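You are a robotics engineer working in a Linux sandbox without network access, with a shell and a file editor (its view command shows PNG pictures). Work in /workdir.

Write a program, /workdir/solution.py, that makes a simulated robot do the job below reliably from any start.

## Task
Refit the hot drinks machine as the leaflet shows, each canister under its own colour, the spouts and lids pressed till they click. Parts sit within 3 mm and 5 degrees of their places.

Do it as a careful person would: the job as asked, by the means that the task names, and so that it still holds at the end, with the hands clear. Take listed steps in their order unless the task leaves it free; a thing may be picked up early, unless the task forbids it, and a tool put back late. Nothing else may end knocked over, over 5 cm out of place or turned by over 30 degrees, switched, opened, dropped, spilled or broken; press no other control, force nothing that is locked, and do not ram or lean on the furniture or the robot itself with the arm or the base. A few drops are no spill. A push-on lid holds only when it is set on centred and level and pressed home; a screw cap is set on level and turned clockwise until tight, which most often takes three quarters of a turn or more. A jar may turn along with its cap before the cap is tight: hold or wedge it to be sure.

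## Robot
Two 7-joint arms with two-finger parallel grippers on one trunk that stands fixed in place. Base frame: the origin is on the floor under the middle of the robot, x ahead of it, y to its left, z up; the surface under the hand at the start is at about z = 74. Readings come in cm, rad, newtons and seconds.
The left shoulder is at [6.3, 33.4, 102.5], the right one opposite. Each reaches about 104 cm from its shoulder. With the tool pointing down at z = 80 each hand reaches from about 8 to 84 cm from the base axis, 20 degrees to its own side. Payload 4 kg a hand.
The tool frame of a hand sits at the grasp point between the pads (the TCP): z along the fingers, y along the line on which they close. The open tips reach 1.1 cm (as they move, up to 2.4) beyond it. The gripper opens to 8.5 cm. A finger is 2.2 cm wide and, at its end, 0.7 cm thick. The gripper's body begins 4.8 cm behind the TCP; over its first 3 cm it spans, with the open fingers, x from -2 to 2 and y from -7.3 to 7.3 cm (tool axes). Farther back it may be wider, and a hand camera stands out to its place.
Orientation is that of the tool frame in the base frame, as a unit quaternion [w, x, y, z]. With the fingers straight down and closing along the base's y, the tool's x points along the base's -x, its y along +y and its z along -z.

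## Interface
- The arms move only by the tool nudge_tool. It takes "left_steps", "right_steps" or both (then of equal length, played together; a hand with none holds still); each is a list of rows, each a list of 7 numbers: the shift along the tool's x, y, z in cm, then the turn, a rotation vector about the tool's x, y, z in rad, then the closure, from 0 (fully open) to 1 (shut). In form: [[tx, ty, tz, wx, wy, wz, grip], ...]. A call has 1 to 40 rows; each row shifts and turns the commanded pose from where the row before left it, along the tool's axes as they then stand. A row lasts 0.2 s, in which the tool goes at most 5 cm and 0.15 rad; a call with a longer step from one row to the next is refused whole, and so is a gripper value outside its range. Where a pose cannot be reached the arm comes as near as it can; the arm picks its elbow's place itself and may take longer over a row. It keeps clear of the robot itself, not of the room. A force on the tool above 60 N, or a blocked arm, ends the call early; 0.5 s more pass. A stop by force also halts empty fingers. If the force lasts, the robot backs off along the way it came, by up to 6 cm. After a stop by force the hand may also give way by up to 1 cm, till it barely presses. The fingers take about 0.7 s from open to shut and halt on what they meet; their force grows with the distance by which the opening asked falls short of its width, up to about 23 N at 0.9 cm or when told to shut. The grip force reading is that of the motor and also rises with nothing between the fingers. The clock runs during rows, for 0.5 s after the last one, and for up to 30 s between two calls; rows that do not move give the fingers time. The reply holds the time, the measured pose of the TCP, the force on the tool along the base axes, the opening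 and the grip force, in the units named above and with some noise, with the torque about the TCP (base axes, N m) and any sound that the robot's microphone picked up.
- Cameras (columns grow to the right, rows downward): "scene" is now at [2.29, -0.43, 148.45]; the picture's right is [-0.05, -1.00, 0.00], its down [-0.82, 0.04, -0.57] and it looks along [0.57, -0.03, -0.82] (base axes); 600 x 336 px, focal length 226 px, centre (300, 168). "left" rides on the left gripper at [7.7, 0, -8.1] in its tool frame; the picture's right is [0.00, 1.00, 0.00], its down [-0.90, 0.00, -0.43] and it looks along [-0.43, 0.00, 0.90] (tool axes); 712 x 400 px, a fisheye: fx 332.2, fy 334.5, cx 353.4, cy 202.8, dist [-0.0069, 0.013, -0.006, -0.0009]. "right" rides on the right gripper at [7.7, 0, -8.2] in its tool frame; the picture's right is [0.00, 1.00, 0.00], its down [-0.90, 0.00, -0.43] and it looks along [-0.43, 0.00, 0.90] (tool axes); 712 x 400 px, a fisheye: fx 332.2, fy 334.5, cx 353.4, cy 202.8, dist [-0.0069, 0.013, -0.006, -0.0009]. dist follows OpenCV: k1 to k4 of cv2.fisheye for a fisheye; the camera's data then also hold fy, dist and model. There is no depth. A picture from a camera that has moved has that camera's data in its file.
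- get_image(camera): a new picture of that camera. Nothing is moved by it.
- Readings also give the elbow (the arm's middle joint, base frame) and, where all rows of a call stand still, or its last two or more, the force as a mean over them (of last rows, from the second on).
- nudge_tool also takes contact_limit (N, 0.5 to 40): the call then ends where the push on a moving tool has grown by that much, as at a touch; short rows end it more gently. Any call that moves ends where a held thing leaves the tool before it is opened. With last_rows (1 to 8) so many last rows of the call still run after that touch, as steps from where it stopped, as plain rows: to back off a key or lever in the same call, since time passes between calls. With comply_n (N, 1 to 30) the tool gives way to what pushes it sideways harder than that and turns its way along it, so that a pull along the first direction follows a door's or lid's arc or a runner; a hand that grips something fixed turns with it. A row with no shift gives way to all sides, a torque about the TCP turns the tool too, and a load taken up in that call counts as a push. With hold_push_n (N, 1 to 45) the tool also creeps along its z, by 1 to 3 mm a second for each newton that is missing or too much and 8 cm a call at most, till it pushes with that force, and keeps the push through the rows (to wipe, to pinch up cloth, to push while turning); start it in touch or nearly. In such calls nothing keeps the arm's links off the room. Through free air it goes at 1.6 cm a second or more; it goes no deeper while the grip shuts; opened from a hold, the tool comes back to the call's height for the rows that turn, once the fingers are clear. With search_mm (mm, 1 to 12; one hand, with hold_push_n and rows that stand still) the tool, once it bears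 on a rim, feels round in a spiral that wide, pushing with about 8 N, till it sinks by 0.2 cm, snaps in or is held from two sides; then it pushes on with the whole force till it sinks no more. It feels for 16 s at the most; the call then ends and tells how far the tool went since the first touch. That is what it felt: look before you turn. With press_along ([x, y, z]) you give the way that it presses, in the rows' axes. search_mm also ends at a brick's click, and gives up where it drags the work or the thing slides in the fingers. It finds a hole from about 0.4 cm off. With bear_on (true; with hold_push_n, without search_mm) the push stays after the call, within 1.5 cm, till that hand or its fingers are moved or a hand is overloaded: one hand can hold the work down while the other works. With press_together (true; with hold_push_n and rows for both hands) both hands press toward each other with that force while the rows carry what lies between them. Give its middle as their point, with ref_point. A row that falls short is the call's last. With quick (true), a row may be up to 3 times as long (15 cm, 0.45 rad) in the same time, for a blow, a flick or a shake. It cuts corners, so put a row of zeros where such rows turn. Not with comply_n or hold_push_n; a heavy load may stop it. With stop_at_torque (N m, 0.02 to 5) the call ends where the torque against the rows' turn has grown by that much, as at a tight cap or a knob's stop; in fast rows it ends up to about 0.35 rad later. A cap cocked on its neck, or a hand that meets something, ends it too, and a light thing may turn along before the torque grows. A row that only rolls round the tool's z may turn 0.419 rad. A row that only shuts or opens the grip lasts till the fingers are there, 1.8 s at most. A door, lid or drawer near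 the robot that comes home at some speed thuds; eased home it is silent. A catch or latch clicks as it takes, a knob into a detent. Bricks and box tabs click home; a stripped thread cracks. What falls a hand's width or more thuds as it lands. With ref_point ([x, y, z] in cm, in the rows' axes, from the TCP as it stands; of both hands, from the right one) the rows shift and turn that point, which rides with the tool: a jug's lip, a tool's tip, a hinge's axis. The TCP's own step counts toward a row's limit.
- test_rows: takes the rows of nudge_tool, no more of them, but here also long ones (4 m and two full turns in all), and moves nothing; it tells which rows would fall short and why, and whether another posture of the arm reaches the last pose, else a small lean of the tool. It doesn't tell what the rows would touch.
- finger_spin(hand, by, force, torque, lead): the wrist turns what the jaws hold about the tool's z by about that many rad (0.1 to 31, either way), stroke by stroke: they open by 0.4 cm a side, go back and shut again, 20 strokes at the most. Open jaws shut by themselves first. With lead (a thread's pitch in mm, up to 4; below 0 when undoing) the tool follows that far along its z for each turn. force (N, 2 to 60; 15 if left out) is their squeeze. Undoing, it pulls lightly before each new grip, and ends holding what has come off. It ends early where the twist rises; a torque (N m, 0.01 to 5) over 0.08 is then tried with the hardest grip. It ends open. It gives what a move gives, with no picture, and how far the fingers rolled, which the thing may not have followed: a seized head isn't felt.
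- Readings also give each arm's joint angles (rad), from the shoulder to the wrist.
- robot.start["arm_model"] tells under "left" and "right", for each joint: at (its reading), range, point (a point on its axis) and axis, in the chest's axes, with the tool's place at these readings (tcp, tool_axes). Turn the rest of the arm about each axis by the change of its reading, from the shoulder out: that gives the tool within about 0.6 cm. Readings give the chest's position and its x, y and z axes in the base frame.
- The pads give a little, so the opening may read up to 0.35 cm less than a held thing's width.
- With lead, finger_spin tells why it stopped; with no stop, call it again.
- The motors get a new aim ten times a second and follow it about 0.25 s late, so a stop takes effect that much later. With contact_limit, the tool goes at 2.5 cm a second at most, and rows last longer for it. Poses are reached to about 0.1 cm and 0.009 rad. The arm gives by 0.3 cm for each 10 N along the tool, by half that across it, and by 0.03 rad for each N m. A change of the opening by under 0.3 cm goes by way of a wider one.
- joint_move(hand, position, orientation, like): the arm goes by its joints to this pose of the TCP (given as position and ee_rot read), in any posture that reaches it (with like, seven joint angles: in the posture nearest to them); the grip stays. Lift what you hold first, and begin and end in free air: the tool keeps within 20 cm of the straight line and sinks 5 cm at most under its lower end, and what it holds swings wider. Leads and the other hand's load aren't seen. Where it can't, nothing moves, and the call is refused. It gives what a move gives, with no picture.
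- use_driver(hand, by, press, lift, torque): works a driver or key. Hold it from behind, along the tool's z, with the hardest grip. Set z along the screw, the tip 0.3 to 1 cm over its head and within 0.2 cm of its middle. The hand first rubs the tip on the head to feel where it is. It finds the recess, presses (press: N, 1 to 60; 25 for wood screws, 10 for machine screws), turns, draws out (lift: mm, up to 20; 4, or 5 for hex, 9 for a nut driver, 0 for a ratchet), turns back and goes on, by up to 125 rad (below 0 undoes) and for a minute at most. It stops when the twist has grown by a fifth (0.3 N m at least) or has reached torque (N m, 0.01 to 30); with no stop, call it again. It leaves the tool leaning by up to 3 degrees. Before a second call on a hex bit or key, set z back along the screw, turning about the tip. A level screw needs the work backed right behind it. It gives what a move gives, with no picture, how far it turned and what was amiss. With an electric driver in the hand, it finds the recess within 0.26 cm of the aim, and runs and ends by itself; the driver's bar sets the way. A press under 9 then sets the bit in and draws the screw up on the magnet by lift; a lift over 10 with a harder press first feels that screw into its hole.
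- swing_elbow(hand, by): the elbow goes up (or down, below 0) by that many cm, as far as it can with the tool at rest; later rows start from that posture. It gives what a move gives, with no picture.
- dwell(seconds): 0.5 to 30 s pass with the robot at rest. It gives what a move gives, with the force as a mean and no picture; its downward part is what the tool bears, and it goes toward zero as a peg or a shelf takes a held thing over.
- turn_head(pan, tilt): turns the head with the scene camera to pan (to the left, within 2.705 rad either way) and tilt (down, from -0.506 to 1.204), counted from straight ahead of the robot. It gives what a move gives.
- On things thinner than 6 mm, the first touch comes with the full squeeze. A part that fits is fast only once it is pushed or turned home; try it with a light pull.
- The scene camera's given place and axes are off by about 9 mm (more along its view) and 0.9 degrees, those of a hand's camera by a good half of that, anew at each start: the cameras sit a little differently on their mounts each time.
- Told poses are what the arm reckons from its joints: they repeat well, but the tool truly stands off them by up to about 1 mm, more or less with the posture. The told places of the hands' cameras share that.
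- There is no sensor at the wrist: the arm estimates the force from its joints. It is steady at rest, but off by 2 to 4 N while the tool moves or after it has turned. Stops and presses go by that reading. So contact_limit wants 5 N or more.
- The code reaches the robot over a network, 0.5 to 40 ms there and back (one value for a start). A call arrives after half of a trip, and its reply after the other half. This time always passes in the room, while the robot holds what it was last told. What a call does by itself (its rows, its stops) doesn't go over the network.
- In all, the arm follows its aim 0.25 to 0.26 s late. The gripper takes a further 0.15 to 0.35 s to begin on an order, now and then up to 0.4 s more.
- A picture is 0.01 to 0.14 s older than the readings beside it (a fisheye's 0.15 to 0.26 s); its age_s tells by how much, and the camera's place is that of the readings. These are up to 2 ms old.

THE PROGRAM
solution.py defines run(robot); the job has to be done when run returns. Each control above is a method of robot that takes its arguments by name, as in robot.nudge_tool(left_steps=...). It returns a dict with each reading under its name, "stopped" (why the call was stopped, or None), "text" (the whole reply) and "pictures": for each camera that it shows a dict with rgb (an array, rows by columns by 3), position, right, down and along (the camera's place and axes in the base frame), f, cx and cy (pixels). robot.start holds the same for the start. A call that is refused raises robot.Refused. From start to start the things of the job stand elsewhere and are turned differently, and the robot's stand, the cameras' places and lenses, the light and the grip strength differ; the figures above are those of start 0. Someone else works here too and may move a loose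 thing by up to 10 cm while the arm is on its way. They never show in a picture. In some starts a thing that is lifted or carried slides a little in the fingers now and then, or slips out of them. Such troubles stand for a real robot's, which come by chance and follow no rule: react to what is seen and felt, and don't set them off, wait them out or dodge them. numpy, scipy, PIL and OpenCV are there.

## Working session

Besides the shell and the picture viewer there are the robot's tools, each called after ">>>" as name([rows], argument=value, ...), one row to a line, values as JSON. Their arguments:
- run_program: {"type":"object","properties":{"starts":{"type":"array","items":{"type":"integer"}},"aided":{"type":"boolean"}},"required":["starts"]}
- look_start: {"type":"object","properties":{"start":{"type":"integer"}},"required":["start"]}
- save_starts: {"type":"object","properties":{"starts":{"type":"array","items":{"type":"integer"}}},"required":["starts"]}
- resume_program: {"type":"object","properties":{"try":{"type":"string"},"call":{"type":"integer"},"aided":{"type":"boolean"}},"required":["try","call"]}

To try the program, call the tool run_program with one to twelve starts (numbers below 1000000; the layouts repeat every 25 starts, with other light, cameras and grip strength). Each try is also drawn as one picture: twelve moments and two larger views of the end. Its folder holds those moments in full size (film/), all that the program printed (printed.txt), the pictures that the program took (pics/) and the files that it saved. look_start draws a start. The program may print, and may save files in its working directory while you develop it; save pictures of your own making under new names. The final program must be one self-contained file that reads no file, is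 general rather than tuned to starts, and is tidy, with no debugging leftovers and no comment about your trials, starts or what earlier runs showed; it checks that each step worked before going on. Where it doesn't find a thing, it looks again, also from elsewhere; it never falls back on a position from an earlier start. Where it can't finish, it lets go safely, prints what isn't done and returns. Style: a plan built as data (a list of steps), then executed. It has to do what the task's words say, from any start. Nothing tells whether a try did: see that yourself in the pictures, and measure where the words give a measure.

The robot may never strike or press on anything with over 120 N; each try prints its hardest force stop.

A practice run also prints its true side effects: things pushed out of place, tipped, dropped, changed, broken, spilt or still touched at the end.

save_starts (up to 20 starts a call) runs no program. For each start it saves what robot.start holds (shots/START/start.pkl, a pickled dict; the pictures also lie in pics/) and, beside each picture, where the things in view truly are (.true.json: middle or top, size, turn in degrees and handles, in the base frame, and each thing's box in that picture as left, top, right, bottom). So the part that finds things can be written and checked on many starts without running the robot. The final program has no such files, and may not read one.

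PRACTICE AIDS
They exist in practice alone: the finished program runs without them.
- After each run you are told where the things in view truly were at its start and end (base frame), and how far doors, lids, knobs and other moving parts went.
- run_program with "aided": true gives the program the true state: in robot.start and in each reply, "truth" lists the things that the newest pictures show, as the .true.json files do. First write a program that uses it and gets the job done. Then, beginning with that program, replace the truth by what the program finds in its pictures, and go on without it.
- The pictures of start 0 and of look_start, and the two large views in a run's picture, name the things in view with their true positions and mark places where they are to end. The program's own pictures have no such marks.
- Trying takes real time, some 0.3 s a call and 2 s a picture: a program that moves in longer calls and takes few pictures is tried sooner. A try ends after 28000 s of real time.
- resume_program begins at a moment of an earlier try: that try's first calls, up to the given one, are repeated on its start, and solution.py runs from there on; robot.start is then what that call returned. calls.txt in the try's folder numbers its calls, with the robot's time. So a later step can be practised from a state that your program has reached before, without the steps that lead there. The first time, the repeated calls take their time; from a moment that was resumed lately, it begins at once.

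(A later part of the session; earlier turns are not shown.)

```bash
cd /workdir; cat src/h_job.py
```

```text
# ---------------------------------------------------------------- doing the job

# Where each hand looks first: eye and target in the machine's frame, and heading; mirrored for the right hand.
SURVEY = [((-16, 24, 40), (-2, 22, 0), 0), ((-19, 3, 29), (0, 0, 11), 0), ((-14, -15, 24), (0, 0, 14), 55),
          ((2, 5, 48), (5, 17, 0), 90), ((22, 25, 44), (10, 22, 0), 180)]
# Where they look for what is still missing.
SECOND_LOOK = [((28, 27, 36), (31, 12, 0), -90), ((8, 22, 30), (12, 16, 0), -90), ((-20, 0, 26), (-8, 0, 0), 0),
               ((-8, 34, 34), (-2, 36, 0), 0), ((12, 34, 34), (22, 34, 0), 0)]
DOWN = np.array([0, 0, -1.0])
MOVES = 10  # the most that one step may take


class Job:
    """Carries out the plan's steps, checking each."""

    def __init__(self, robot, plan):
        self.robot = robot
        self.hands = [Hand(robot, name) for name in HANDS]
        self.world = World(self.hands, [HOLDER] + [step.kind for step in plan])
        self.planner = Planner(self.world)

    @contextlib.contextmanager
    def reporting(self, doing):
        """Tells of a trouble instead of ending on it."""
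        try:
            yield
        except (Trouble, self.robot.Refused) as trouble:
            print(f"{doing}: {trouble}")
            note("TROUBLE", trouble)  # dev
            self.world.machine is not None and snapshot(self)  # dev

    # ------------------------------------------------------------ getting about

    def travel(self, hand, goal):
        """Takes the hand to the goal along a free way; False if there is none."""
        planner, balls = self.planner, hand.balls()
        posture = planner.better_posture(hand, balls, planner.obstacles())
        if posture is not None:
            note("posture", hand.joints, posture)  # dev
            hand.take_posture(posture)
        routes = planner.routes(hand, hand.pose, hand.joints, goal, balls, planner.obstacles(), now=True)
        for poses, _ in itertools.islice(routes, 4):
            if hand.can_follow(poses):
                stopped = hand.follow(poses, 3)
                note("travel", hand.name, len(poses), np.round(apart(hand.pose, goal), 2), stopped)  # dev
                if stopped:
                    raise Trouble(stopped)
                return True
            note("cannot follow")  # dev
        return False

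    def reach(self, stance, goal):
        if not self.travel(stance.hand, goal) or apart(stance.hand.pose, goal)[0] > 1.5:
            self.planner.failures.append((stance.hand.name, stance.tool))
            raise Trouble(f"no free way for the {stance.hand.name} hand")

    def park(self, hand):
        spot = hand.parking
        if np.linalg.norm(hand.pose[:3, 3] - spot[:3, 3]) > 5:
            roll = np.clip(hand.arm.roll(hand.pose, hand.joints), -150, 150)
            for share in (1, 0.6, 0):
                if self.travel(hand, spot @ pointing(hand.arm.bearing(spot) + share * roll - 180)):
                    return
            raise Trouble(f"no free way for the {hand.name} hand")

    def back_off(self, hand):
        hand.follow([hand.pose @ shift(0, 0, -depth) for depth in (0.5, 1.1, 2, 3.5, 5.3, HOVER)])

    # ------------------------------------------------------------ looking

    def look(self, hand, eye, target, heading):
        """The view from the eye or a place near it; None if the hand can't get there."""
        with self.reporting("looking round"):
            self.park(self.world.other(hand))
            for pose in itertools.islice(self.planner.viewpoints(hand, eye, target, heading), 3):
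                if self.travel(hand, pose):
                    return hand.view()
        return None

    def tour(self, stations):
        """The views from the stations, first with one hand and then, mirrored, with the other."""
        for hand in self.hands:
            mirror, machine = np.array([1, hand.arm.side, 1]), self.world.machine
            for eye, target, heading in stations:
                view = self.look(hand, *apply(machine, mirror * [eye, target]), yaw_of(machine) + heading * hand.arm.side)
                if view:
                    yield view

    def find_machine(self):
        views = [hand.view(self.robot.start) for hand in self.hands]
        for hand, (heading, lean) in itertools.product(self.hands, ((0, 20), (-30, 10), (30, 10), (0, 35))):
            if any(self.world.find_machine(view) for view in views):
                return views
            hand.follow(sweep(hand.pose, shift(*hand.pose[:3, 3]) @ pointing(heading, lean)))
            views = [hand.view()]
        raise Trouble("the machine is nowhere to be seen")

    def survey(self):
        world, views = self.world, []
        for view in itertools.chain(self.find_machine(), self.tour(SURVEY)):
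            views.append(view)
            world.calibrate(view)
        for view in views:
            view.pose = view.tool @ view.hand.camera
        note("machine", world.machine[:3, 3], yaw_of(world.machine), [hand.mount for hand in self.hands])  # dev
        self.search(world.parts, views)
        world.mark_out()

    def search(self, parts, views=()):
        """Finds the parts that are missing anywhere on the table, looking from more places if need be."""
        world, views = self.world, list(views)
        more = self.tour(SECOND_LOOK if views else [SURVEY[0], SURVEY[3], SURVEY[4], *SECOND_LOOK])
        while True:
            world.find_parts(parts, views, apply(world.machine, (8, -3, 0)), (36, 52))
            if all(part.pose is not None or not part.kind.grips for part in parts):
                return
            new = list(itertools.islice(more, 2))
            if not new:
                return
            views += new

    def observe(self, hand, target):
        """Takes a picture, finds the target's exact place in it and follows up parts that have been moved."""
        world, view = self.world, hand.view()
        for part in sorted(world.loose, key=lambda part: part is not target):
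            before = part.pose
            pose, share, count = world.settle(part.kind, before, [view], part)
            if part is target:  # dev
                note("observe", part.kind.name, round(share, 2), count, np.round(untwist(inverse(before) @ pose), 2), truth(part.kind, pose))  # dev
            if share > 0.55 and (part is target or apart(before, pose)[0] > 1):
                part.pose = pose
            elif share < 0.4 and count > 40 or part is target:
                part.pose = None
                world.find_parts([part], [view], before[:3, 3], (18, 18))
                note("moved?", part.kind.name, round(share, 2), count, np.round(before[:3, 3], 1), part.pose is not None)  # dev
                if part.pose is None and (part is not target or share > 0.35):
                    part.pose = pose if part is target else before

    def register(self, hand):
        """A picture whose place is corrected by the machine's edges in it."""
        world, view = self.world, hand.view()
        seen, share, count = refine(MACHINE, world.machine, [view], (0.1, 0.1, 0.1, 0.004, 0.004, 0.004),
                                    ((5, 3, 2, 1.5),), world.bodies()[1:] + hand.carrying(), view.pose)
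        fix = world.machine @ inverse(seen) if share > 0.5 and count > 40 else np.eye(4)
        note("register", round(share, 2), count, np.round(untwist(inverse(shift(*hand.pose[:3, 3])) @ fix @ shift(*hand.pose[:3, 3])), 3))  # dev
        view.pose, view.tool = fix @ view.pose, fix @ view.tool
        return view

    def check_load(self, hand, view):
        """Finds how the part sits in the fingers now; True if it has slid."""
        kind, grasp = hand.load.kind, hand.grasp
        expected = view.tool @ inverse(grasp.tool)
        frame = shift(*apply(expected, grasp.point))
        frame[:3, :3] = view.tool[:3, :3]
        bodies = self.world.bodies()
        fits = [refine(kind.solids, shift(0, 0, -sag) @ expected, [view], (0.04, 0.06, 0.04, 0.01, 0.015, 0.015),
                       ((5, 3, 2, 1.5),), bodies, frame) for sag in (0, 0.3, 0.6)]
        fits.append(refine(kind.solids, expected, [view], (0.5, 0.1, 0.5, 0.04, 0.15, 0.06),
                           ((22, 16, 11), (8, 5, 3), (2, 1.5)), bodies, frame))
        pose, share, count = fits[np.argmax([share for _, share, _ in fits] - np.array([0, 0.08, 0.14, 0.25]))]
        note("load", kind.name, count, "firm %.2f" % fits[0][1], "sag %.2f %.2f" % (fits[1][1], fits[2][1]), "loose %.2f" % fits[3][1], np.round(untwist(inverse(frame) @ pose @ inverse(expected) @ frame), 2), truth(kind, pose))  # dev
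        if share < 0.4:
            raise Trouble(f"the {kind.name} isn't in the fingers as it should be")
        hand.grasp = Grasp(inverse(pose) @ view.tool, grasp.point, grasp.width)
        return np.any(np.array(apart(expected, pose)) > (0.45, 4))

    # ------------------------------------------------------------ handling

    def pick_up(self, part, stance):
        world, hand, grasp = self.world, stance.hand, stance.grasp
        hold = inverse(part.pose) @ stance.tool
        self.park(world.other(hand))
        hand.set_jaws(stance.opening)
        self.reach(stance, stance.tool @ shift(0, 0, -HOVER))
        self.observe(hand, part)
        if part.pose is None or np.any(np.array(apart(part.pose @ hold, stance.tool)) > (1.0, 8)):
            raise Trouble(f"the {part.kind.name} has been moved")
        tool = part.pose @ hold
        if not self.planner.is_free(part, tool, stance.opening):
            raise Trouble(f"no room for the fingers at the {part.kind.name}")
        if hand.glide(tool, [apply(tool, (0, 0, -3.5))]):
            self.planner.failures.append((hand.name, tool))
            raise Trouble(f"the fingers met something at the {part.kind.name}")
        pose, share, count = world.settle(part.kind, part.pose, [hand.view()], part)
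        note("close", round(share, 2), count, np.round(untwist(inverse(part.pose) @ pose), 2), truth(part.kind, pose))  # dev
        if share < 0.35 or apart(pose, part.pose)[0] > 0.6:
            raise Trouble(f"the {part.kind.name} has been moved")
        hand.set_jaws(0)
        note("grip", hand.name, part.kind.name, hand.opening, hand.force)  # dev
        if abs(hand.opening - grasp.width) > 0.45:
            raise Trouble(f"the fingers missed the {part.kind.name}")
        view, pose = hand.view(), tool @ inverse(grasp.tool)
        frame = shift(*apply(pose, grasp.point)) @ turn("z", heading_of(tool))
        pose, share, count = refine(part.kind.solids, pose, [view], (0.1, 0.2, 0, 0, 0, 0.04 * (len(part.kind.yaws(pose)) > 1)),
                                    ((10, 6), (4, 3, 2, 1.5)), world.bodies(part), frame)
        note("held", round(share, 2), count, np.round(untwist(inverse(frame) @ pose @ grasp.tool @ inverse(tool) @ frame), 2), truth(part.kind, pose))  # dev
        hand.load, hand.grasp, hand.source = part, Grasp(inverse(pose) @ hand.pose, grasp.point, grasp.width), pose
        part.pose = None
        way = stance.way[::-1] @ inverse(stance.tool) @ hand.pose
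        stopped = hand.glide(way[-1], way[:-1, :3, 3], limit=12)
        if stopped:
            raise Trouble(stopped)

    def aim(self, hand, step, goal):
        """Looks at the held part and its seat; returns the tool's pose at which it sits there."""
        world, view = self.world, self.register(hand)
        if self.check_load(hand, view):
            raise Slid
        base = next((part for part in world.parts if step and part.step and part.kind is step.onto
                     and abs(part.step.seat[1] - step.seat[1]) < 1), None)
        if base:
            held = [(hand.load.kind.solids, view.tool @ inverse(hand.grasp.tool))]
            pose, share, count = refine(base.kind.solids, base.pose, [view], (0.05, 0.1, 0, 0, 0, 0.01 * bool(base.kind.folds)),
                                        ((5, 3, 2, 1.5),), world.bodies(base) + held)
            note("base", base.kind.name, round(share, 2), count, np.round(pose[:3, 3] - base.pose[:3, 3], 2), truth(base.kind, pose))  # dev
            base.pose = pose if share > 0.5 else base.pose
            goal = base.pose @ inverse(base.step.home(world)) @ goal
        return hand.pose @ inverse(view.tool) @ goal @ hand.grasp.tool

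    def tuck_in(self, hand, tool, step):
        """Dips one corner of a flat part into its frame, feels for the wall beside it and levels the part there.

        Returns the tool's pose at the goal as it was felt."""
        side, (x, y) = hand.arm.side, step.corner
        corner = shift(*apply(step.goal(self.world), (x, side * y, 0))) @ turn("z", yaw_of(self.world.machine))
        outward, hold = side * corner[:3, 1], inverse(corner) @ tool
        hand.glide(corner @ shift(0, -0.35 * side, 0.3) @ turn("x", -3 * side) @ hold, stride=0.3)
        start = hand.pose
        hand.glide(shift(*outward) @ start, stride=0.1, limit=6)
        wall = side * ((hand.pose[:3, 3] - start[:3, 3]) @ outward - 0.38)
        hand.glide(corner @ shift(0, wall, 0.3) @ hold, stride=0.2)
        note("tuck", round(wall, 2), hand.force)  # dev
        return corner @ shift(0, wall, 0) @ hold

    def set_in(self, hand, stance, step):
        """From just over the seat, lowers the part and presses it home; True if it got there."""
        raised = shift(*stance.way[-1, :3, 3] - stance.tool[:3, 3])
        tool = self.aim(hand, step, stance.part)
        for _ in range(3):
            if hand.glide(raised @ tool):
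                return False
            last, tool = tool, self.aim(hand, step, stance.part)
            note("aim", np.round(tool[:3, 3] - stance.tool[:3, 3], 2), np.round(apart(last, tool), 2))  # dev
            if apart(last, tool)[0] < 0.2:
                break
        hand.clicked = False
        if step.corner:
            tool = self.tuck_in(hand, tool, step)
        hand.glide(shift(0, 0, -0.6) @ tool, [(*tool[:2, 3], hand.pose[2, 3] - 0.1)], 0.2, 6)
        note("touch", np.round(hand.pose[:3, 3] - tool[:3, 3], 2), hand.force, hand.clicked)  # dev
        if (step.clicks or hand.pose[2, 3] - tool[2, 3] > 0.25) and not (hand.clicked or step.corner):
            hand.feel(16 if step.clicks else 10, DOWN, search_mm=3)
            note("felt", np.round(hand.pose[:3, 3] - tool[:3, 3], 2), hand.force, hand.clicked)  # dev
        if step.clicks:
            hand.glide(shift(0, 0, -1.0) @ hand.pose, (), 0.1, 14)
            note("press", np.round(hand.pose[:3, 3] - tool[:3, 3], 2), hand.force, hand.clicked)  # dev
        if hand.clicked if step.clicks else hand.pose[2, 3] - tool[2, 3] < 0.25:
            return True
        hand.glide(raised @ tool, limit=15)
        return False

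    def let_go(self, hand, opening, pose):
        """Opens the fingers, leaving the part at about that pose, and draws the hand back."""
        part = hand.load
        hand.set_jaws(opening)
        part.pose, hand.load = pose, None
        self.back_off(hand)

    def deliver(self, move, step):
        """Takes the held part to its place; True if that is the step's seat and it went in."""
        hand, part, stance = move.pick.hand, move.part, move.place
        for _ in range(5):
            try:
                self.reach(stance, stance.way[0] @ inverse(stance.grasp.tool) @ hand.grasp.tool)
                if not move.final:
                    if self.check_load(hand, hand.view()):
                        raise Slid
                    break
                for pose in stance.way[1:-1]:
                    hand.glide(pose @ inverse(stance.grasp.tool) @ hand.grasp.tool)
                if self.set_in(hand, stance, step):
                    self.let_go(hand, stance.opening, step.goal(self.world))
                    return True
            except Slid:
                note("slid")  # dev
            hand.glide(stance.way[0] @ inverse(stance.grasp.tool) @ hand.grasp.tool, stance.way[:0:-1, :3, 3], limit=12)
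            self.planner.failures.append((hand.name, stance.tool))
            stance = self.planner.restance(hand, stance.part, step.way if move.final else LIFT)
            if stance is None:
                raise Trouble(f"the {part.kind.name} can't be set down as it is held")
        else:
            raise Trouble(f"the {part.kind.name} doesn't go in")
        self.put_down(hand, stance)
        return False

    def put_down(self, hand, stance):
        tool = stance.part @ hand.grasp.tool
        hand.glide(shift(0, 0, 1) @ tool)
        hand.glide(shift(0, 0, -0.7) @ tool, (), 0.2, 5)
        part = hand.load
        self.let_go(hand, stance.opening, part.kind.rested(stance.part, self.world.table))
        self.observe(hand, part)

    def push_home(self, part, step):
        world = self.world
        stance = self.planner.pusher(part, step)
        if stance is None:
            raise Trouble(f"no way to push the {part.kind.name} home")
        hand = stance.hand
        self.park(world.other(hand))
        hand.set_jaws(0)
        self.reach(stance, stance.way[0])
        hand.glide(stance.way[-1], stance.way[1:-1, :3, 3])
        forward = world.machine[:3, 0]
        hand.glide(shift(*0.8 * forward) @ stance.tool, (), 0.3, 8)
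        note("pushed", np.round(hand.pose[:3, 3] - stance.tool[:3, 3], 2), hand.force)  # dev
        part.pose, part.pushes = step.home(world), part.pushes + 1
        hand.glide(shift(*-1.5 * forward) @ hand.pose)
        hand.set_jaws(WIDEST)
        self.back_off(hand)
        return hand

    def inspect(self, view, part, step):
        """Finds a part that should be in its seat in the view, and notes whether it is; a hidden one stays as it is."""
        kind, others = part.kind, self.world.bodies(part)
        widths, spin = ((12, 8, 5), (3, 2, 1.5)), 0.04 * bool(kind.folds)
        level = refine(kind.solids, part.pose, [view], (0.3, 0.3, 0.03, 0, 0, spin), widths, others)
        free = refine(kind.solids, level[0], [view], (0.4, 0.4, 0.4, 0.1, 0.1, spin), widths, others)
        pose, share, count = free if free[1] > level[1] + 0.2 else level
        distance, angle = kind.misfit(pose, step.home(self.world))
        note("inspect" if part.step is None else "review", kind.name, count, "level %.2f" % level[1], np.round(untwist(inverse(step.home(self.world)) @ level[0]), 2), "free %.2f" % free[1], np.round(untwist(inverse(step.home(self.world)) @ free[0]), 2), truth(kind, pose))  # dev
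        if count > 40 or part.step is None:
            part.pose = pose if share > 0.4 else None
            part.step = step if share > 0.4 and distance < 0.4 and angle < 4.5 else None

    def still_holds(self, hand):
        hand.follow([], 2)
        try:
            return hand.opening > hand.grasp.width - 0.6 and self.check_load(hand, hand.view()) is not None
        except Trouble:
            return hand.opening > 0.6

    def unload(self, hand):
        """Puts what the hand holds back, or on another free spot of the table; looks for it if it has fallen."""
        world, part = self.world, hand.load
        spots = [hand.source] * bool(hand.source[2, 3] < world.table + 5)
        for spot in itertools.chain(spots, itertools.islice(self.planner.spots(part, hand.pose[:3, 3]), 40)):
            stance = self.planner.restance(hand, spot, LIFT)
            if stance:
                if not self.still_holds(hand):
                    break
                with self.reporting(part.kind.name):
                    if self.travel(hand, stance.way[0]):
                        self.put_down(hand, stance)
                if hand.load is None:
                    return
        if self.still_holds(hand):
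            hand.glide(shift(0, 0, world.table - hand.pose[2, 3]) @ hand.pose, limit=6)
        self.let_go(hand, hand.opening + 1.5 + hand.grasp.width * (hand.opening < 0.1), None)
        world.find_parts([part], [hand.view()], hand.pose[:3, 3], (25, 25))

    def recover(self):
        """After a trouble: sets down what a hand still holds, and draws the fingers back."""
        for hand in self.hands:
            with self.reporting("letting go"):
                if hand.load:
                    self.unload(hand)
                if self.planner.is_hemmed_in(hand):
                    hand.set_jaws(min(WIDEST, hand.opening + 1.2))
                    self.back_off(hand)

    # ------------------------------------------------------------ the steps

    def is_done(self, step):
        return any(part.step is step for part in self.world.parts)

    def advance(self, step):
        """Makes one move toward the step."""
        world = self.world
        parts = [part for part in world.parts if part.kind is step.kind and part.step is None]
        if all(part.pose is None for part in parts):
            self.search(parts)
        parts = [part for part in parts if part.pose is not None]
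        if not parts:
            raise Trouble("it is nowhere to be seen")
        part, hand = parts[0], None
        if part.pushes > 1 or not (step.slides and step.is_under_way(world, part.pose)):
            snapshot(self)  # dev
            move = self.planner.plan(parts, step)
            part, hand = move.part, move.pick.hand
            note("move", part.kind.name, move.pick.hand.name, move.final, "%.1f" % move.cost, *["%d/%d" % (heading_of(s.tool), np.degrees(np.arctan2(-s.tool[2, 0], -s.tool[2, 2]))) for s in (move.pick, move.place)], move.pick.grasp.width, move.pick.opening, move.place.opening)  # dev
            self.pick_up(part, move.pick)
            part.pushes = 0
            if not self.deliver(move, step):
                return
        if step.slides:
            hand = self.push_home(part, step)
        self.inspect(self.register(hand), part, step)

    def fit(self, step):
        for _ in range(MOVES):
            with self.reporting(step.kind.name):
                self.advance(step)
                if self.is_done(step):
                    return
                continue
            self.recover()
        raise Trouble(f"the {step.kind.name} can't be fitted")

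    def review(self):
        """Looks over the finished machine from the front."""
        machine = self.world.machine
        for hand in sorted(self.hands, key=lambda hand: hand.arm.side * machine[1, 3]):
            if self.look(hand, *apply(machine, [(-24, 0, 32), (0, 0, 15)]), yaw_of(machine)):
                view = self.register(hand)
                for part in [part for part in self.world.parts if part.step]:
                    self.inspect(view, part, part.step)
                return

    def withdraw(self):
        """Leaves both hands empty and clear of everything."""
        if self.world.machine is not None:
            if any(hand.load for hand in self.hands):
                self.recover()
            for hand in self.hands:
                with self.reporting("withdrawing"):
                    self.park(hand)
```

```bash
cd /workdir; cat src/a_geom.py src/b_shapes.py
```

```text
import collections
import contextlib
import functools
import itertools
from dataclasses import dataclass

import cv2
import numpy as np
from scipy import fft, ndimage, optimize
from scipy.spatial import ConvexHull
from scipy.spatial.transform import Rotation

TABLE = 74.0
HANDS = ("left", "right")


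# ---------------------------------------------------------------- poses (4 x 4, cm and degrees)

def shift(x=0.0, y=0.0, z=0.0):
    pose = np.eye(4)
    pose[:3, 3] = x, y, z
    return pose


def turn(axis, degrees):
    pose = np.eye(4)
    pose[:3, :3] = Rotation.from_euler(axis, degrees, degrees=True).as_matrix()
    return pose


def placed(origin, axes):
    """The pose with that origin and those x, y and z axes."""
    pose = shift(*origin)
    pose[:3, :3] = Rotation.from_matrix(np.array(axes, float).T).as_matrix()
    return pose


def twist(vector):
    """The pose of a shift (cm) and a rotation vector (rad)."""
    pose = shift(*vector[:3])
    pose[:3, :3] = Rotation.from_rotvec(vector[3:]).as_matrix()
    return pose


def untwist(pose):
    return np.r_[pose[:3, 3], Rotation.from_matrix(pose[:3, :3]).as_rotvec()]


def inverse(pose):
    back = np.eye(4)
    back[:3, :3] = pose[:3, :3].T
    back[:3, 3] = -pose[:3, 3] @ pose[:3, :3]
    return back


def apply(pose, points):
    return np.asarray(points, float) @ pose[:3, :3].T + pose[:3, 3]


def unit(vectors):
    return vectors / (np.linalg.norm(vectors, axis=-1, keepdims=True) + 1e-12)


def apart(a, b):
    """Distance (cm) and angle (degrees) between two poses."""
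    step = untwist(inverse(a) @ b)
    return np.linalg.norm(step[:3]), np.degrees(np.linalg.norm(step[3:]))


def yaw_of(pose):
    return np.degrees(np.arctan2(pose[1, 0], pose[0, 0]))


def heading_of(tool):
    return np.degrees(np.arctan2(-tool[..., 0, 1], tool[..., 1, 1]))


def wrap(degrees):
    return (degrees + 180) % 360 - 180


def pointing(heading=0.0, lean=0.0):
    """Fingers down and the camera toward the robot; lean tips the fingers away from the camera."""
    return turn("z", heading) @ turn("y", 180 - lean)


# ---------------------------------------------------------------- shapes

class Solid:
    """A convex piece in one paint, with points spread along its edges."""

    def __init__(self, corners, paint=None, spacing=0.5):
        self.corners, self.paint = np.array(corners, float), paint
        hull = ConvexHull(self.corners)
        self.planes = np.unique(hull.equations.round(5), axis=0)
        self.triangles = self.corners[hull.simplices]
        self.middle = self.corners.mean(0)
        self.radius = np.linalg.norm(self.corners - self.middle, axis=1).max()
        ends, shares, faces = [], [], []
        for a, others in enumerate(hull.neighbors):
            for k, b in enumerate(others):
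                normals = hull.equations[[a, b], :3]
                if a < b and normals[0] @ normals[1] < 0.9999:
                    pair = np.delete(hull.simplices[a], k)
                    count = max(1, round(np.linalg.norm(np.subtract(*self.corners[pair])) / spacing))
                    ends += [pair] * count
                    faces += [normals] * count
                    shares += list((np.arange(count) + 0.5) / count)
        self.ends, self.shares, self.faces = np.array(ends), np.array(shares)[:, None], np.array(faces)
        first, second = self.corners[self.ends[:, 0]], self.corners[self.ends[:, 1]]
        self.points, self.tangents = first + (second - first) * self.shares, unit(second - first)

    def gap(self, points):
        """How far points lie outside (at least); below zero inside."""
        return (self.planes[:, :3] @ points.T + self.planes[:, 3:]).max(0)

    def hit(self, origin, rays):
        """How far along each ray the piece begins; infinite for a miss."""
        reach = np.full(len(rays), np.inf)
        to_middle = self.middle - origin
        near = to_middle @ to_middle - (rays @ to_middle) ** 2 < self.radius ** 2
        if near.any():
            slope = self.planes[:, :3] @ rays[near].T + 1e-12
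            steps = -(self.planes[:, :3] @ origin + self.planes[:, 3])[:, None] / slope
            enter = np.where(slope < 0, steps, 0).max(0)
            leave = np.where(slope > 0, steps, np.inf).min(0)
            reach[near] = np.where(enter < leave, enter, np.inf)
        return reach


def box(xs, ys, zs, paint=None, spacing=0.5):
    return Solid(list(itertools.product(xs, ys, zs)), paint, spacing)


def lathe(profile, paint=None, at=(0, 0), sides=24):
    """A body of revolution about an upright axis; the profile lists (radius, height)."""
    angles = np.arange(sides) * 2 * np.pi / sides
    swell = 2 / (1 + np.cos(np.pi / sides))
    return Solid([(at[0] + swell * r * np.cos(a), at[1] + swell * r * np.sin(a), z)
                  for r, z in profile for a in angles], paint, 0.35)


def first_hit(bodies, origin, rays):
    """Distance to the first of the bodies [(solids, pose)] along each ray, and that solid's paint."""
    reach, paint = np.full(len(rays), np.inf), np.full(len(rays), "", "U8")
    for solids, pose in bodies:
        start, directions = apply(inverse(pose), origin), rays @ pose[:3, :3]
        for solid in solids:
            distance = solid.hit(start, directions)
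            paint[distance < reach] = solid.paint or "other"
            reach = np.minimum(reach, distance)
    return reach, paint


def skin(solids, spacing, radius=0.0):
    """Balls (x, y, z, radius) that cover the solids' faces."""
    points = [solid.corners for solid in solids]
    for solid in solids:
        for triangle in solid.triangles:
            count = int(np.linalg.norm(triangle - np.roll(triangle, 1, 0), axis=1).max() / spacing * 1.5) + 1
            shares = np.array([(i, j, count - i - j) for i in range(count + 1) for j in range(count + 1 - i)])
            points.append(shares @ triangle / count)
    corners, points = np.concatenate(points[:len(solids)]), np.concatenate(points)
    kept = np.unique(np.floor(points / spacing), axis=0, return_index=True)[1]
    points = np.r_[corners[::1 + len(corners) // 100], points[kept]]
    return np.c_[points, np.full(len(points), radius)]


def carried(balls, poses):
    """The balls at each of the poses."""
    poses = np.reshape(poses, (-1, 4, 4))
    points = balls[:, :3] @ poses[:, :3, :3].transpose(0, 2, 1) + poses[:, None, :3, 3]
    return np.dstack([points, np.broadcast_to(balls[:, 3], points.shape[:2])])


@functools.lru_cache(maxsize=200)
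def bounds(solids, pose):
    """The lowest and highest corners of boxes around the solids; the pose is given as bytes."""
    corners = [apply(np.frombuffer(pose).reshape(4, 4), solid.corners) for solid in solids]
    return [each.min(0) for each in corners], [each.max(0) for each in corners]


def clearance(balls, bodies, enough=3.0):
    """For each set of balls, the least gap to the bodies [(solids, pose)], counted up to enough."""
    least = np.full(len(balls), float(enough))
    points, radii = np.ascontiguousarray(np.moveaxis(balls[..., :3], 2, 0)), balls[..., 3]
    low, high = (points - radii).min(2).T - enough, (points + radii).max(2).T + enough
    for solids, pose in bodies:
        for solid, first, last in zip(solids, *bounds(tuple(solids), pose.tobytes())):
            sets = np.flatnonzero(((low < last) & (high > first)).all(1))
            if len(sets):
                near = points[:, sets]
                rough = np.maximum(first[:, None, None] - near, near - last[:, None, None]).max(0) - radii[sets]
                rows, columns = np.nonzero(rough < least[sets, None])
                gaps = solid.gap(apply(inverse(pose), near[:, rows, columns].T)) - radii[sets[rows], columns]
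                np.minimum.at(least, sets[rows], np.maximum(gaps, rough[rows, columns]))
    return least
# ---------------------------------------------------------------- the machine and its parts

LANE = 4.4


def machine_shape():
    """Origin on the table between the two holes of the shelf, x into the machine, y to the left."""
    wide = (-9.98, 9.98)
    solids = [box((-6.82, 4.35), wide, (0, 1.08), "case", 1), box((4.35, 17.0), wide, (0, 19.4), "case", 1),
              box((-3.24, 4.35), wide, (11.19, 12.4), "case", 1), box((17.0, 24.1), wide, (0, 38.95), "case", 1),
              box((1.9, 4.35), (-8.68, 8.68), (1.24, 2.28), "black")]
    for side, colour in ((1, "green"), (-1, "red")):
        lane = side * LANE
        rail = ((-6.6, 9.88), (-6.6, 8.55), (-5.31, 8.13), (1.9, 8.13), (1.9, 9.88))
        guide = ((2.93, 19.6), (2.93, 20.26), (3.17, 20.63), (3.49, 20.63), (3.49, 19.6))
        stop = ((15.32, 19.6), (15.32, 20.26), (15.54, 20.63), (15.7, 20.63), (15.7, 19.6))
        solids += [Solid([(x, side * y, z) for x, y in rail for z in (1.24, 2.36)], "black"),
                   box((-3.29, -3.14), (side * 1.43, side * 7.37), (11.38, 12.22), colour),
                   lathe([(1.46, 12.3), (1.46, 12.44)], "steel", (0, lane)),
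                   box((4.6, 5.0), (lane - 2.38, lane + 2.38), (19.6, 19.97), "black"),
                   Solid([(x, lane + y, z) for x, z in stop for y in (-2.38, 2.38)], "black")]
        solids += [Solid([(x, lane + way * y, z) for y, z in guide for x in (5.73, 14.67)], "black")
                   for way in (-1, 1)]
    return solids


MACHINE = machine_shape()


@dataclass(frozen=True)
class Grip:
    """Two opposite faces by which a part can be held."""

    width: float
    heights: tuple
    half_length: float = 0.05
    x: float = 0.0
    heading: float = 0.0
    dislike: float = 0.0


@dataclass(eq=False)
class Kind:
    """A sort of part. Its frame has the origin under its foot, and the machine's axes once it is fitted."""

    name: str
    solids: list
    paints: tuple  # those by which it is found
    folds: int  # how many turns about z leave it the same; 0 for a round part
    grips: tuple = ()
    rests: tuple = (np.eye(4),)  # the ways in which it may lie on the table

    def balls(self):
        return skin(self.solids, 0.9)

    def hull(self):
        return Solid(np.concatenate([solid.corners for solid in self.solids]), spacing=99)

    def encloses(self, pose, other):
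        """Whether the middle of another part, at that pose in this one's frame, lies within this one."""
        return self.hull.gap(apply(pose, [other.hull.middle]))[0] < 0.3

    def symmetries(self):
        return np.array([turn("z", angle) for angle in np.arange(0, 360, 360 / (self.folds or 24))])

    def yaws(self, pose):
        """The turns on the table that make a difference."""
        folds = self.folds if abs(pose[2, 2]) > 0.95 else 1
        return np.arange(0, 360 / folds, 10) if folds else [0]

    def rested(self, pose, table):
        """The way of lying on the table that is nearest to the pose."""
        rest = max((rest @ symmetry for rest in self.rests for symmetry in self.symmetries),
                   key=lambda rest: rest[2, :3] @ pose[2, :3])
        level = pose @ inverse(rest)
        return shift(*level[:2, 3], table) @ turn("z", yaw_of(level)) @ rest

    def misfit(self, pose, seat):
        """How far (cm, degrees) a pose is from a seat."""
        distance, angle = min((apart(pose, seat @ symmetry) for symmetry in self.symmetries), key=lambda gap: gap[1])
        return distance, angle if self.folds else np.degrees(np.arccos(min(1, pose[:3, 2] @ seat[:3, 2])))


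def tray_shape():
    deep, wide, high = (-3.94, 3.94), (-7.86, 7.86), (0.1, 2.56)
    solids = [box(deep, wide, (0.1, 0.4), "black")]
    for side in (-1, 1):
        solids += [box(deep, (side * 6.9, side * 7.86), (0.1, 1.9), "black"),
                   box(deep, (side * 7.6, side * 7.86), high, "black"),
                   box((side * 3.68, side * 3.94), wide, high, "black")]
    return solids


def canister_kind(name, colour, level):
    ring = np.arange(16) * np.pi / 8
    outlet = [(x, 0.91 * np.cos(a), 1.53 + 0.91 * np.sin(a)) for x in (-4.94, -7.62) for a in ring]
    solids = [box((-4.94, 4.94), (-2.73, 2.73), (0.08, 2.42), colour), Solid(outlet, colour, 0.2),
              box((-4.74, 4.74), (-2.54, 2.54), (level - 0.1, level), "powder")]
    for side in (-1, 1):
        solids += [box((side * 4.75, side * 4.9), (-2.72, 2.72), (2.42, 10.5), "steel"),
                   box((-4.9, 4.9), (side * 2.55, side * 2.72), (2.42, 10.5), "steel")]
    grips = [Grip(5.6, (7, 10.45), 2, x, dislike=abs(x) / 3) for x in (0, -2.5, 2.5)]
    grips += [Grip(0.2, (7.6, 10.45), 2, x, 90, 2.5) for x in (-4.87, 4.87)]
    return Kind(name, solids, (colour, "powder"), 1, grips)


TRAY = Kind("drip tray", tray_shape(), ("black",), 2, [Grip(0.3, (0.3, 2.55), 2, -3.85, 90)])
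GRILLE = Kind("grille", [box((-3.54, 3.54), (-7.57, 7.57), (0, 0.39), "steel"),
                         box((-1.33, 1.33), (-0.47, 0.47), (0.39, 1.92), "black", 0.3)], ("steel", "black"), 2,
              [Grip(1.0, (0.4, 1.95), 1.3)])
SPOUT = Kind("spout", [lathe([(1.56, 2.82), (1.56, 4.48)], "black"),
                       lathe([(0.43, 0), (0.71, 0.83), (0.71, 2.82)], "black", sides=12)], ("black",), 0,
             [Grip(3.2, (2.85, 4.5)), Grip(1.45, (0.85, 2.7), dislike=1)],
             (np.eye(4), shift(-3.2, 0, 1.6) @ turn("y", 90), shift(0, 0, 4.6) @ turn("y", 180)))
FUNNEL = Kind("funnel", [lathe([(2.0, 0), (2.0, 1.23)], "steel"), lathe([(2.53, 4.3), (2.53, 4.39)], "shade"),
                         lathe([(2.06, 1.23), (2.8, 2.64), (2.81, 4.37)], "steel")], ("shade",), 0,
              [Grip(5.65, (2.8, 4.4))])
TRAP = Kind("steam trap", [lathe([(2.82, 0.67), (2.82, 1.79)], "blue"), lathe([(2.5, 0.1), (2.5, 0.67)], "blue"),
                           lathe([(1.45, 1.75), (1.45, 1.81)])], ("blue",), 0, [Grip(5.7, (0.65, 1.8))])
TEA = canister_kind("tea canister", "green", 7.5)
COFFEE = canister_kind("coffee canister", "red", 5.88)
CHUTE = Kind("chute", [lathe([(1.32, 0.04), (1.65, 0.86), (1.65, 4.11), (1.42, 4.33)], "yellow"),
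                       box((0, 3.98), (-1.35, 1.35), (3.94, 4.14), "yellow"),
                       *(box((0, 3.98), (side * 1.15, side * 1.35), (1.83, 4.14), "yellow") for side in (-1, 1))],
             ("yellow",), 1, [Grip(3.4, (1, 4.1)), Grip(5.65, (1.9, 4.1), 1, 1.15, 90, 1.5)])
LID = Kind("lid", [box((-5.04, 5.04), (-2.86, 2.86), (0.52, 1.0), "black"),
                   box((-4.6, 4.6), (-2.4, 2.4), (0, 0.52), "black"),
                   box((-2.16, 2.16), (-0.65, 0.65), (1.0, 2.42), "black")], ("black",), 2,
           [Grip(1.4, (1.0, 2.45), 2), Grip(4.4, (1.0, 2.45), 0.5, 0, 90, 1.5)])
HOLDER = Kind("spout holder", [box((-2.31, 2.31), (-6.75, 6.75), (0, 0.26), "teal"),
                               *(lathe([(1.33, 0.26), (1.33, 3.28)], "teal", (0, y)) for y in (-4.5, 4.5))],
              ("teal",), 2)

# ---------------------------------------------------------------- the hand, in the tool frame

CAMERA = np.array([7.7, 0.0, -8.1])
WIDEST = 8.5
HAND_BODY = [box((-2, 2), (-4.2, 4.2), (-8.5, -4.7)), lathe([(3.2, -8), (3.8, -10), (3.8, -14)], sides=12),
             box((-5.5, -3.2), (-2, 2), (-12, -8)), box((6.4, 9.9), (-1.7, 1.7), (-11.8, -7.9)),
             box((3, 8), (-1.2, 1.2), (-14, -10.5)), box((-4, 8.5), (-4.7, 4.7), (-21, -14))]
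HAND_BULK = np.array([(0, 0, -2, 5), (0, 0, -8, 7.5), (6, 0, -12, 5), (2, 0, -17, 7), (0, 0, -24, 5.5)], float)


def fingertip(opening):
    """How far the fingertips reach beyond the TCP."""
    return np.sqrt(5.75 ** 2 - (opening / 2 - 0.57) ** 2) - 3.3


@functools.lru_cache(maxsize=None)
def gripper(opening):
    """Pads, finger roots and linkages, with the jaws that wide."""
    half, tip = opening / 2, fingertip(opening)
    crank = np.arcsin(3.7 / 5.75) - np.arcsin((half - 0.57) / 5.75) - 0.12
    out, back = 3.06 + 3.17 * np.cos(crank), -8.35 + 3.17 * np.sin(crank)
    pieces = ((1.1, [(half, tip), (half + 0.75, tip), (half + 1.5, tip - 2.4), (half + 1.5, tip - 3.8),
                     (half, tip - 3.8)]),
              (1.45, [(half + 0.2, tip - 3.7), (half + 1.6, tip - 3.4), (half + 3.2, tip - 4.7),
                      (half + 3.0, tip - 5.7), (half + 0.2, tip - 5.0)]),
              (2.0, [(half + 0.1, tip - 4.1), (half + 1.3, tip - 3.9), (half + 3.2, tip - 5.0),
                     (out + 1.0, back + 0.6), (out + 0.8, back - 0.9), (3.0, -9.4), (0.6, -7.6)]))
    return [Solid([(x, side * y, z) for x in (-width, width) for y, z in outline], spacing=2)
            for width, outline in pieces for side in (-1, 1)]


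@functools.lru_cache(maxsize=None)
def hand_balls(opening):
    """The whole hand up to the wrist as balls; the bulky pieces get a margin."""
    pieces = gripper(opening)
    wrist = [(0, 0, z, 5.5) for z in (-22, -25, -28, -31)]
    return np.r_[skin(pieces[:2], 0.8), skin(pieces[2:], 1.3, 0.1), skin(HAND_BODY[:3], 1.3, 0.15),
                 skin(HAND_BODY[3:], 2.0, 0.5), wrist]


def room_shape(leaflet=22.5):
    """The table, the wall, the neighbouring jobs and the leaflet that leans back from its foot (machine's frame)."""
    side = ((leaflet, 0), (leaflet + 14.5, 29), (60, 29), (60, 0))
    return [box((-150, 150), (-150, 150), (-10, 0), spacing=99), box((40, 60), (-150, 150), (0, 150), spacing=99),
            box((-40, 60), (50, 150), (0, 24), spacing=99), box((-40, 60), (-150, -55), (0, 6), spacing=99),
            Solid([(x, y, z) for x, z in side for y in (-150, -10)], spacing=99)]


UNSEEN = [box((-40, 60), (-150, 150), (0, 12), spacing=99)]
```

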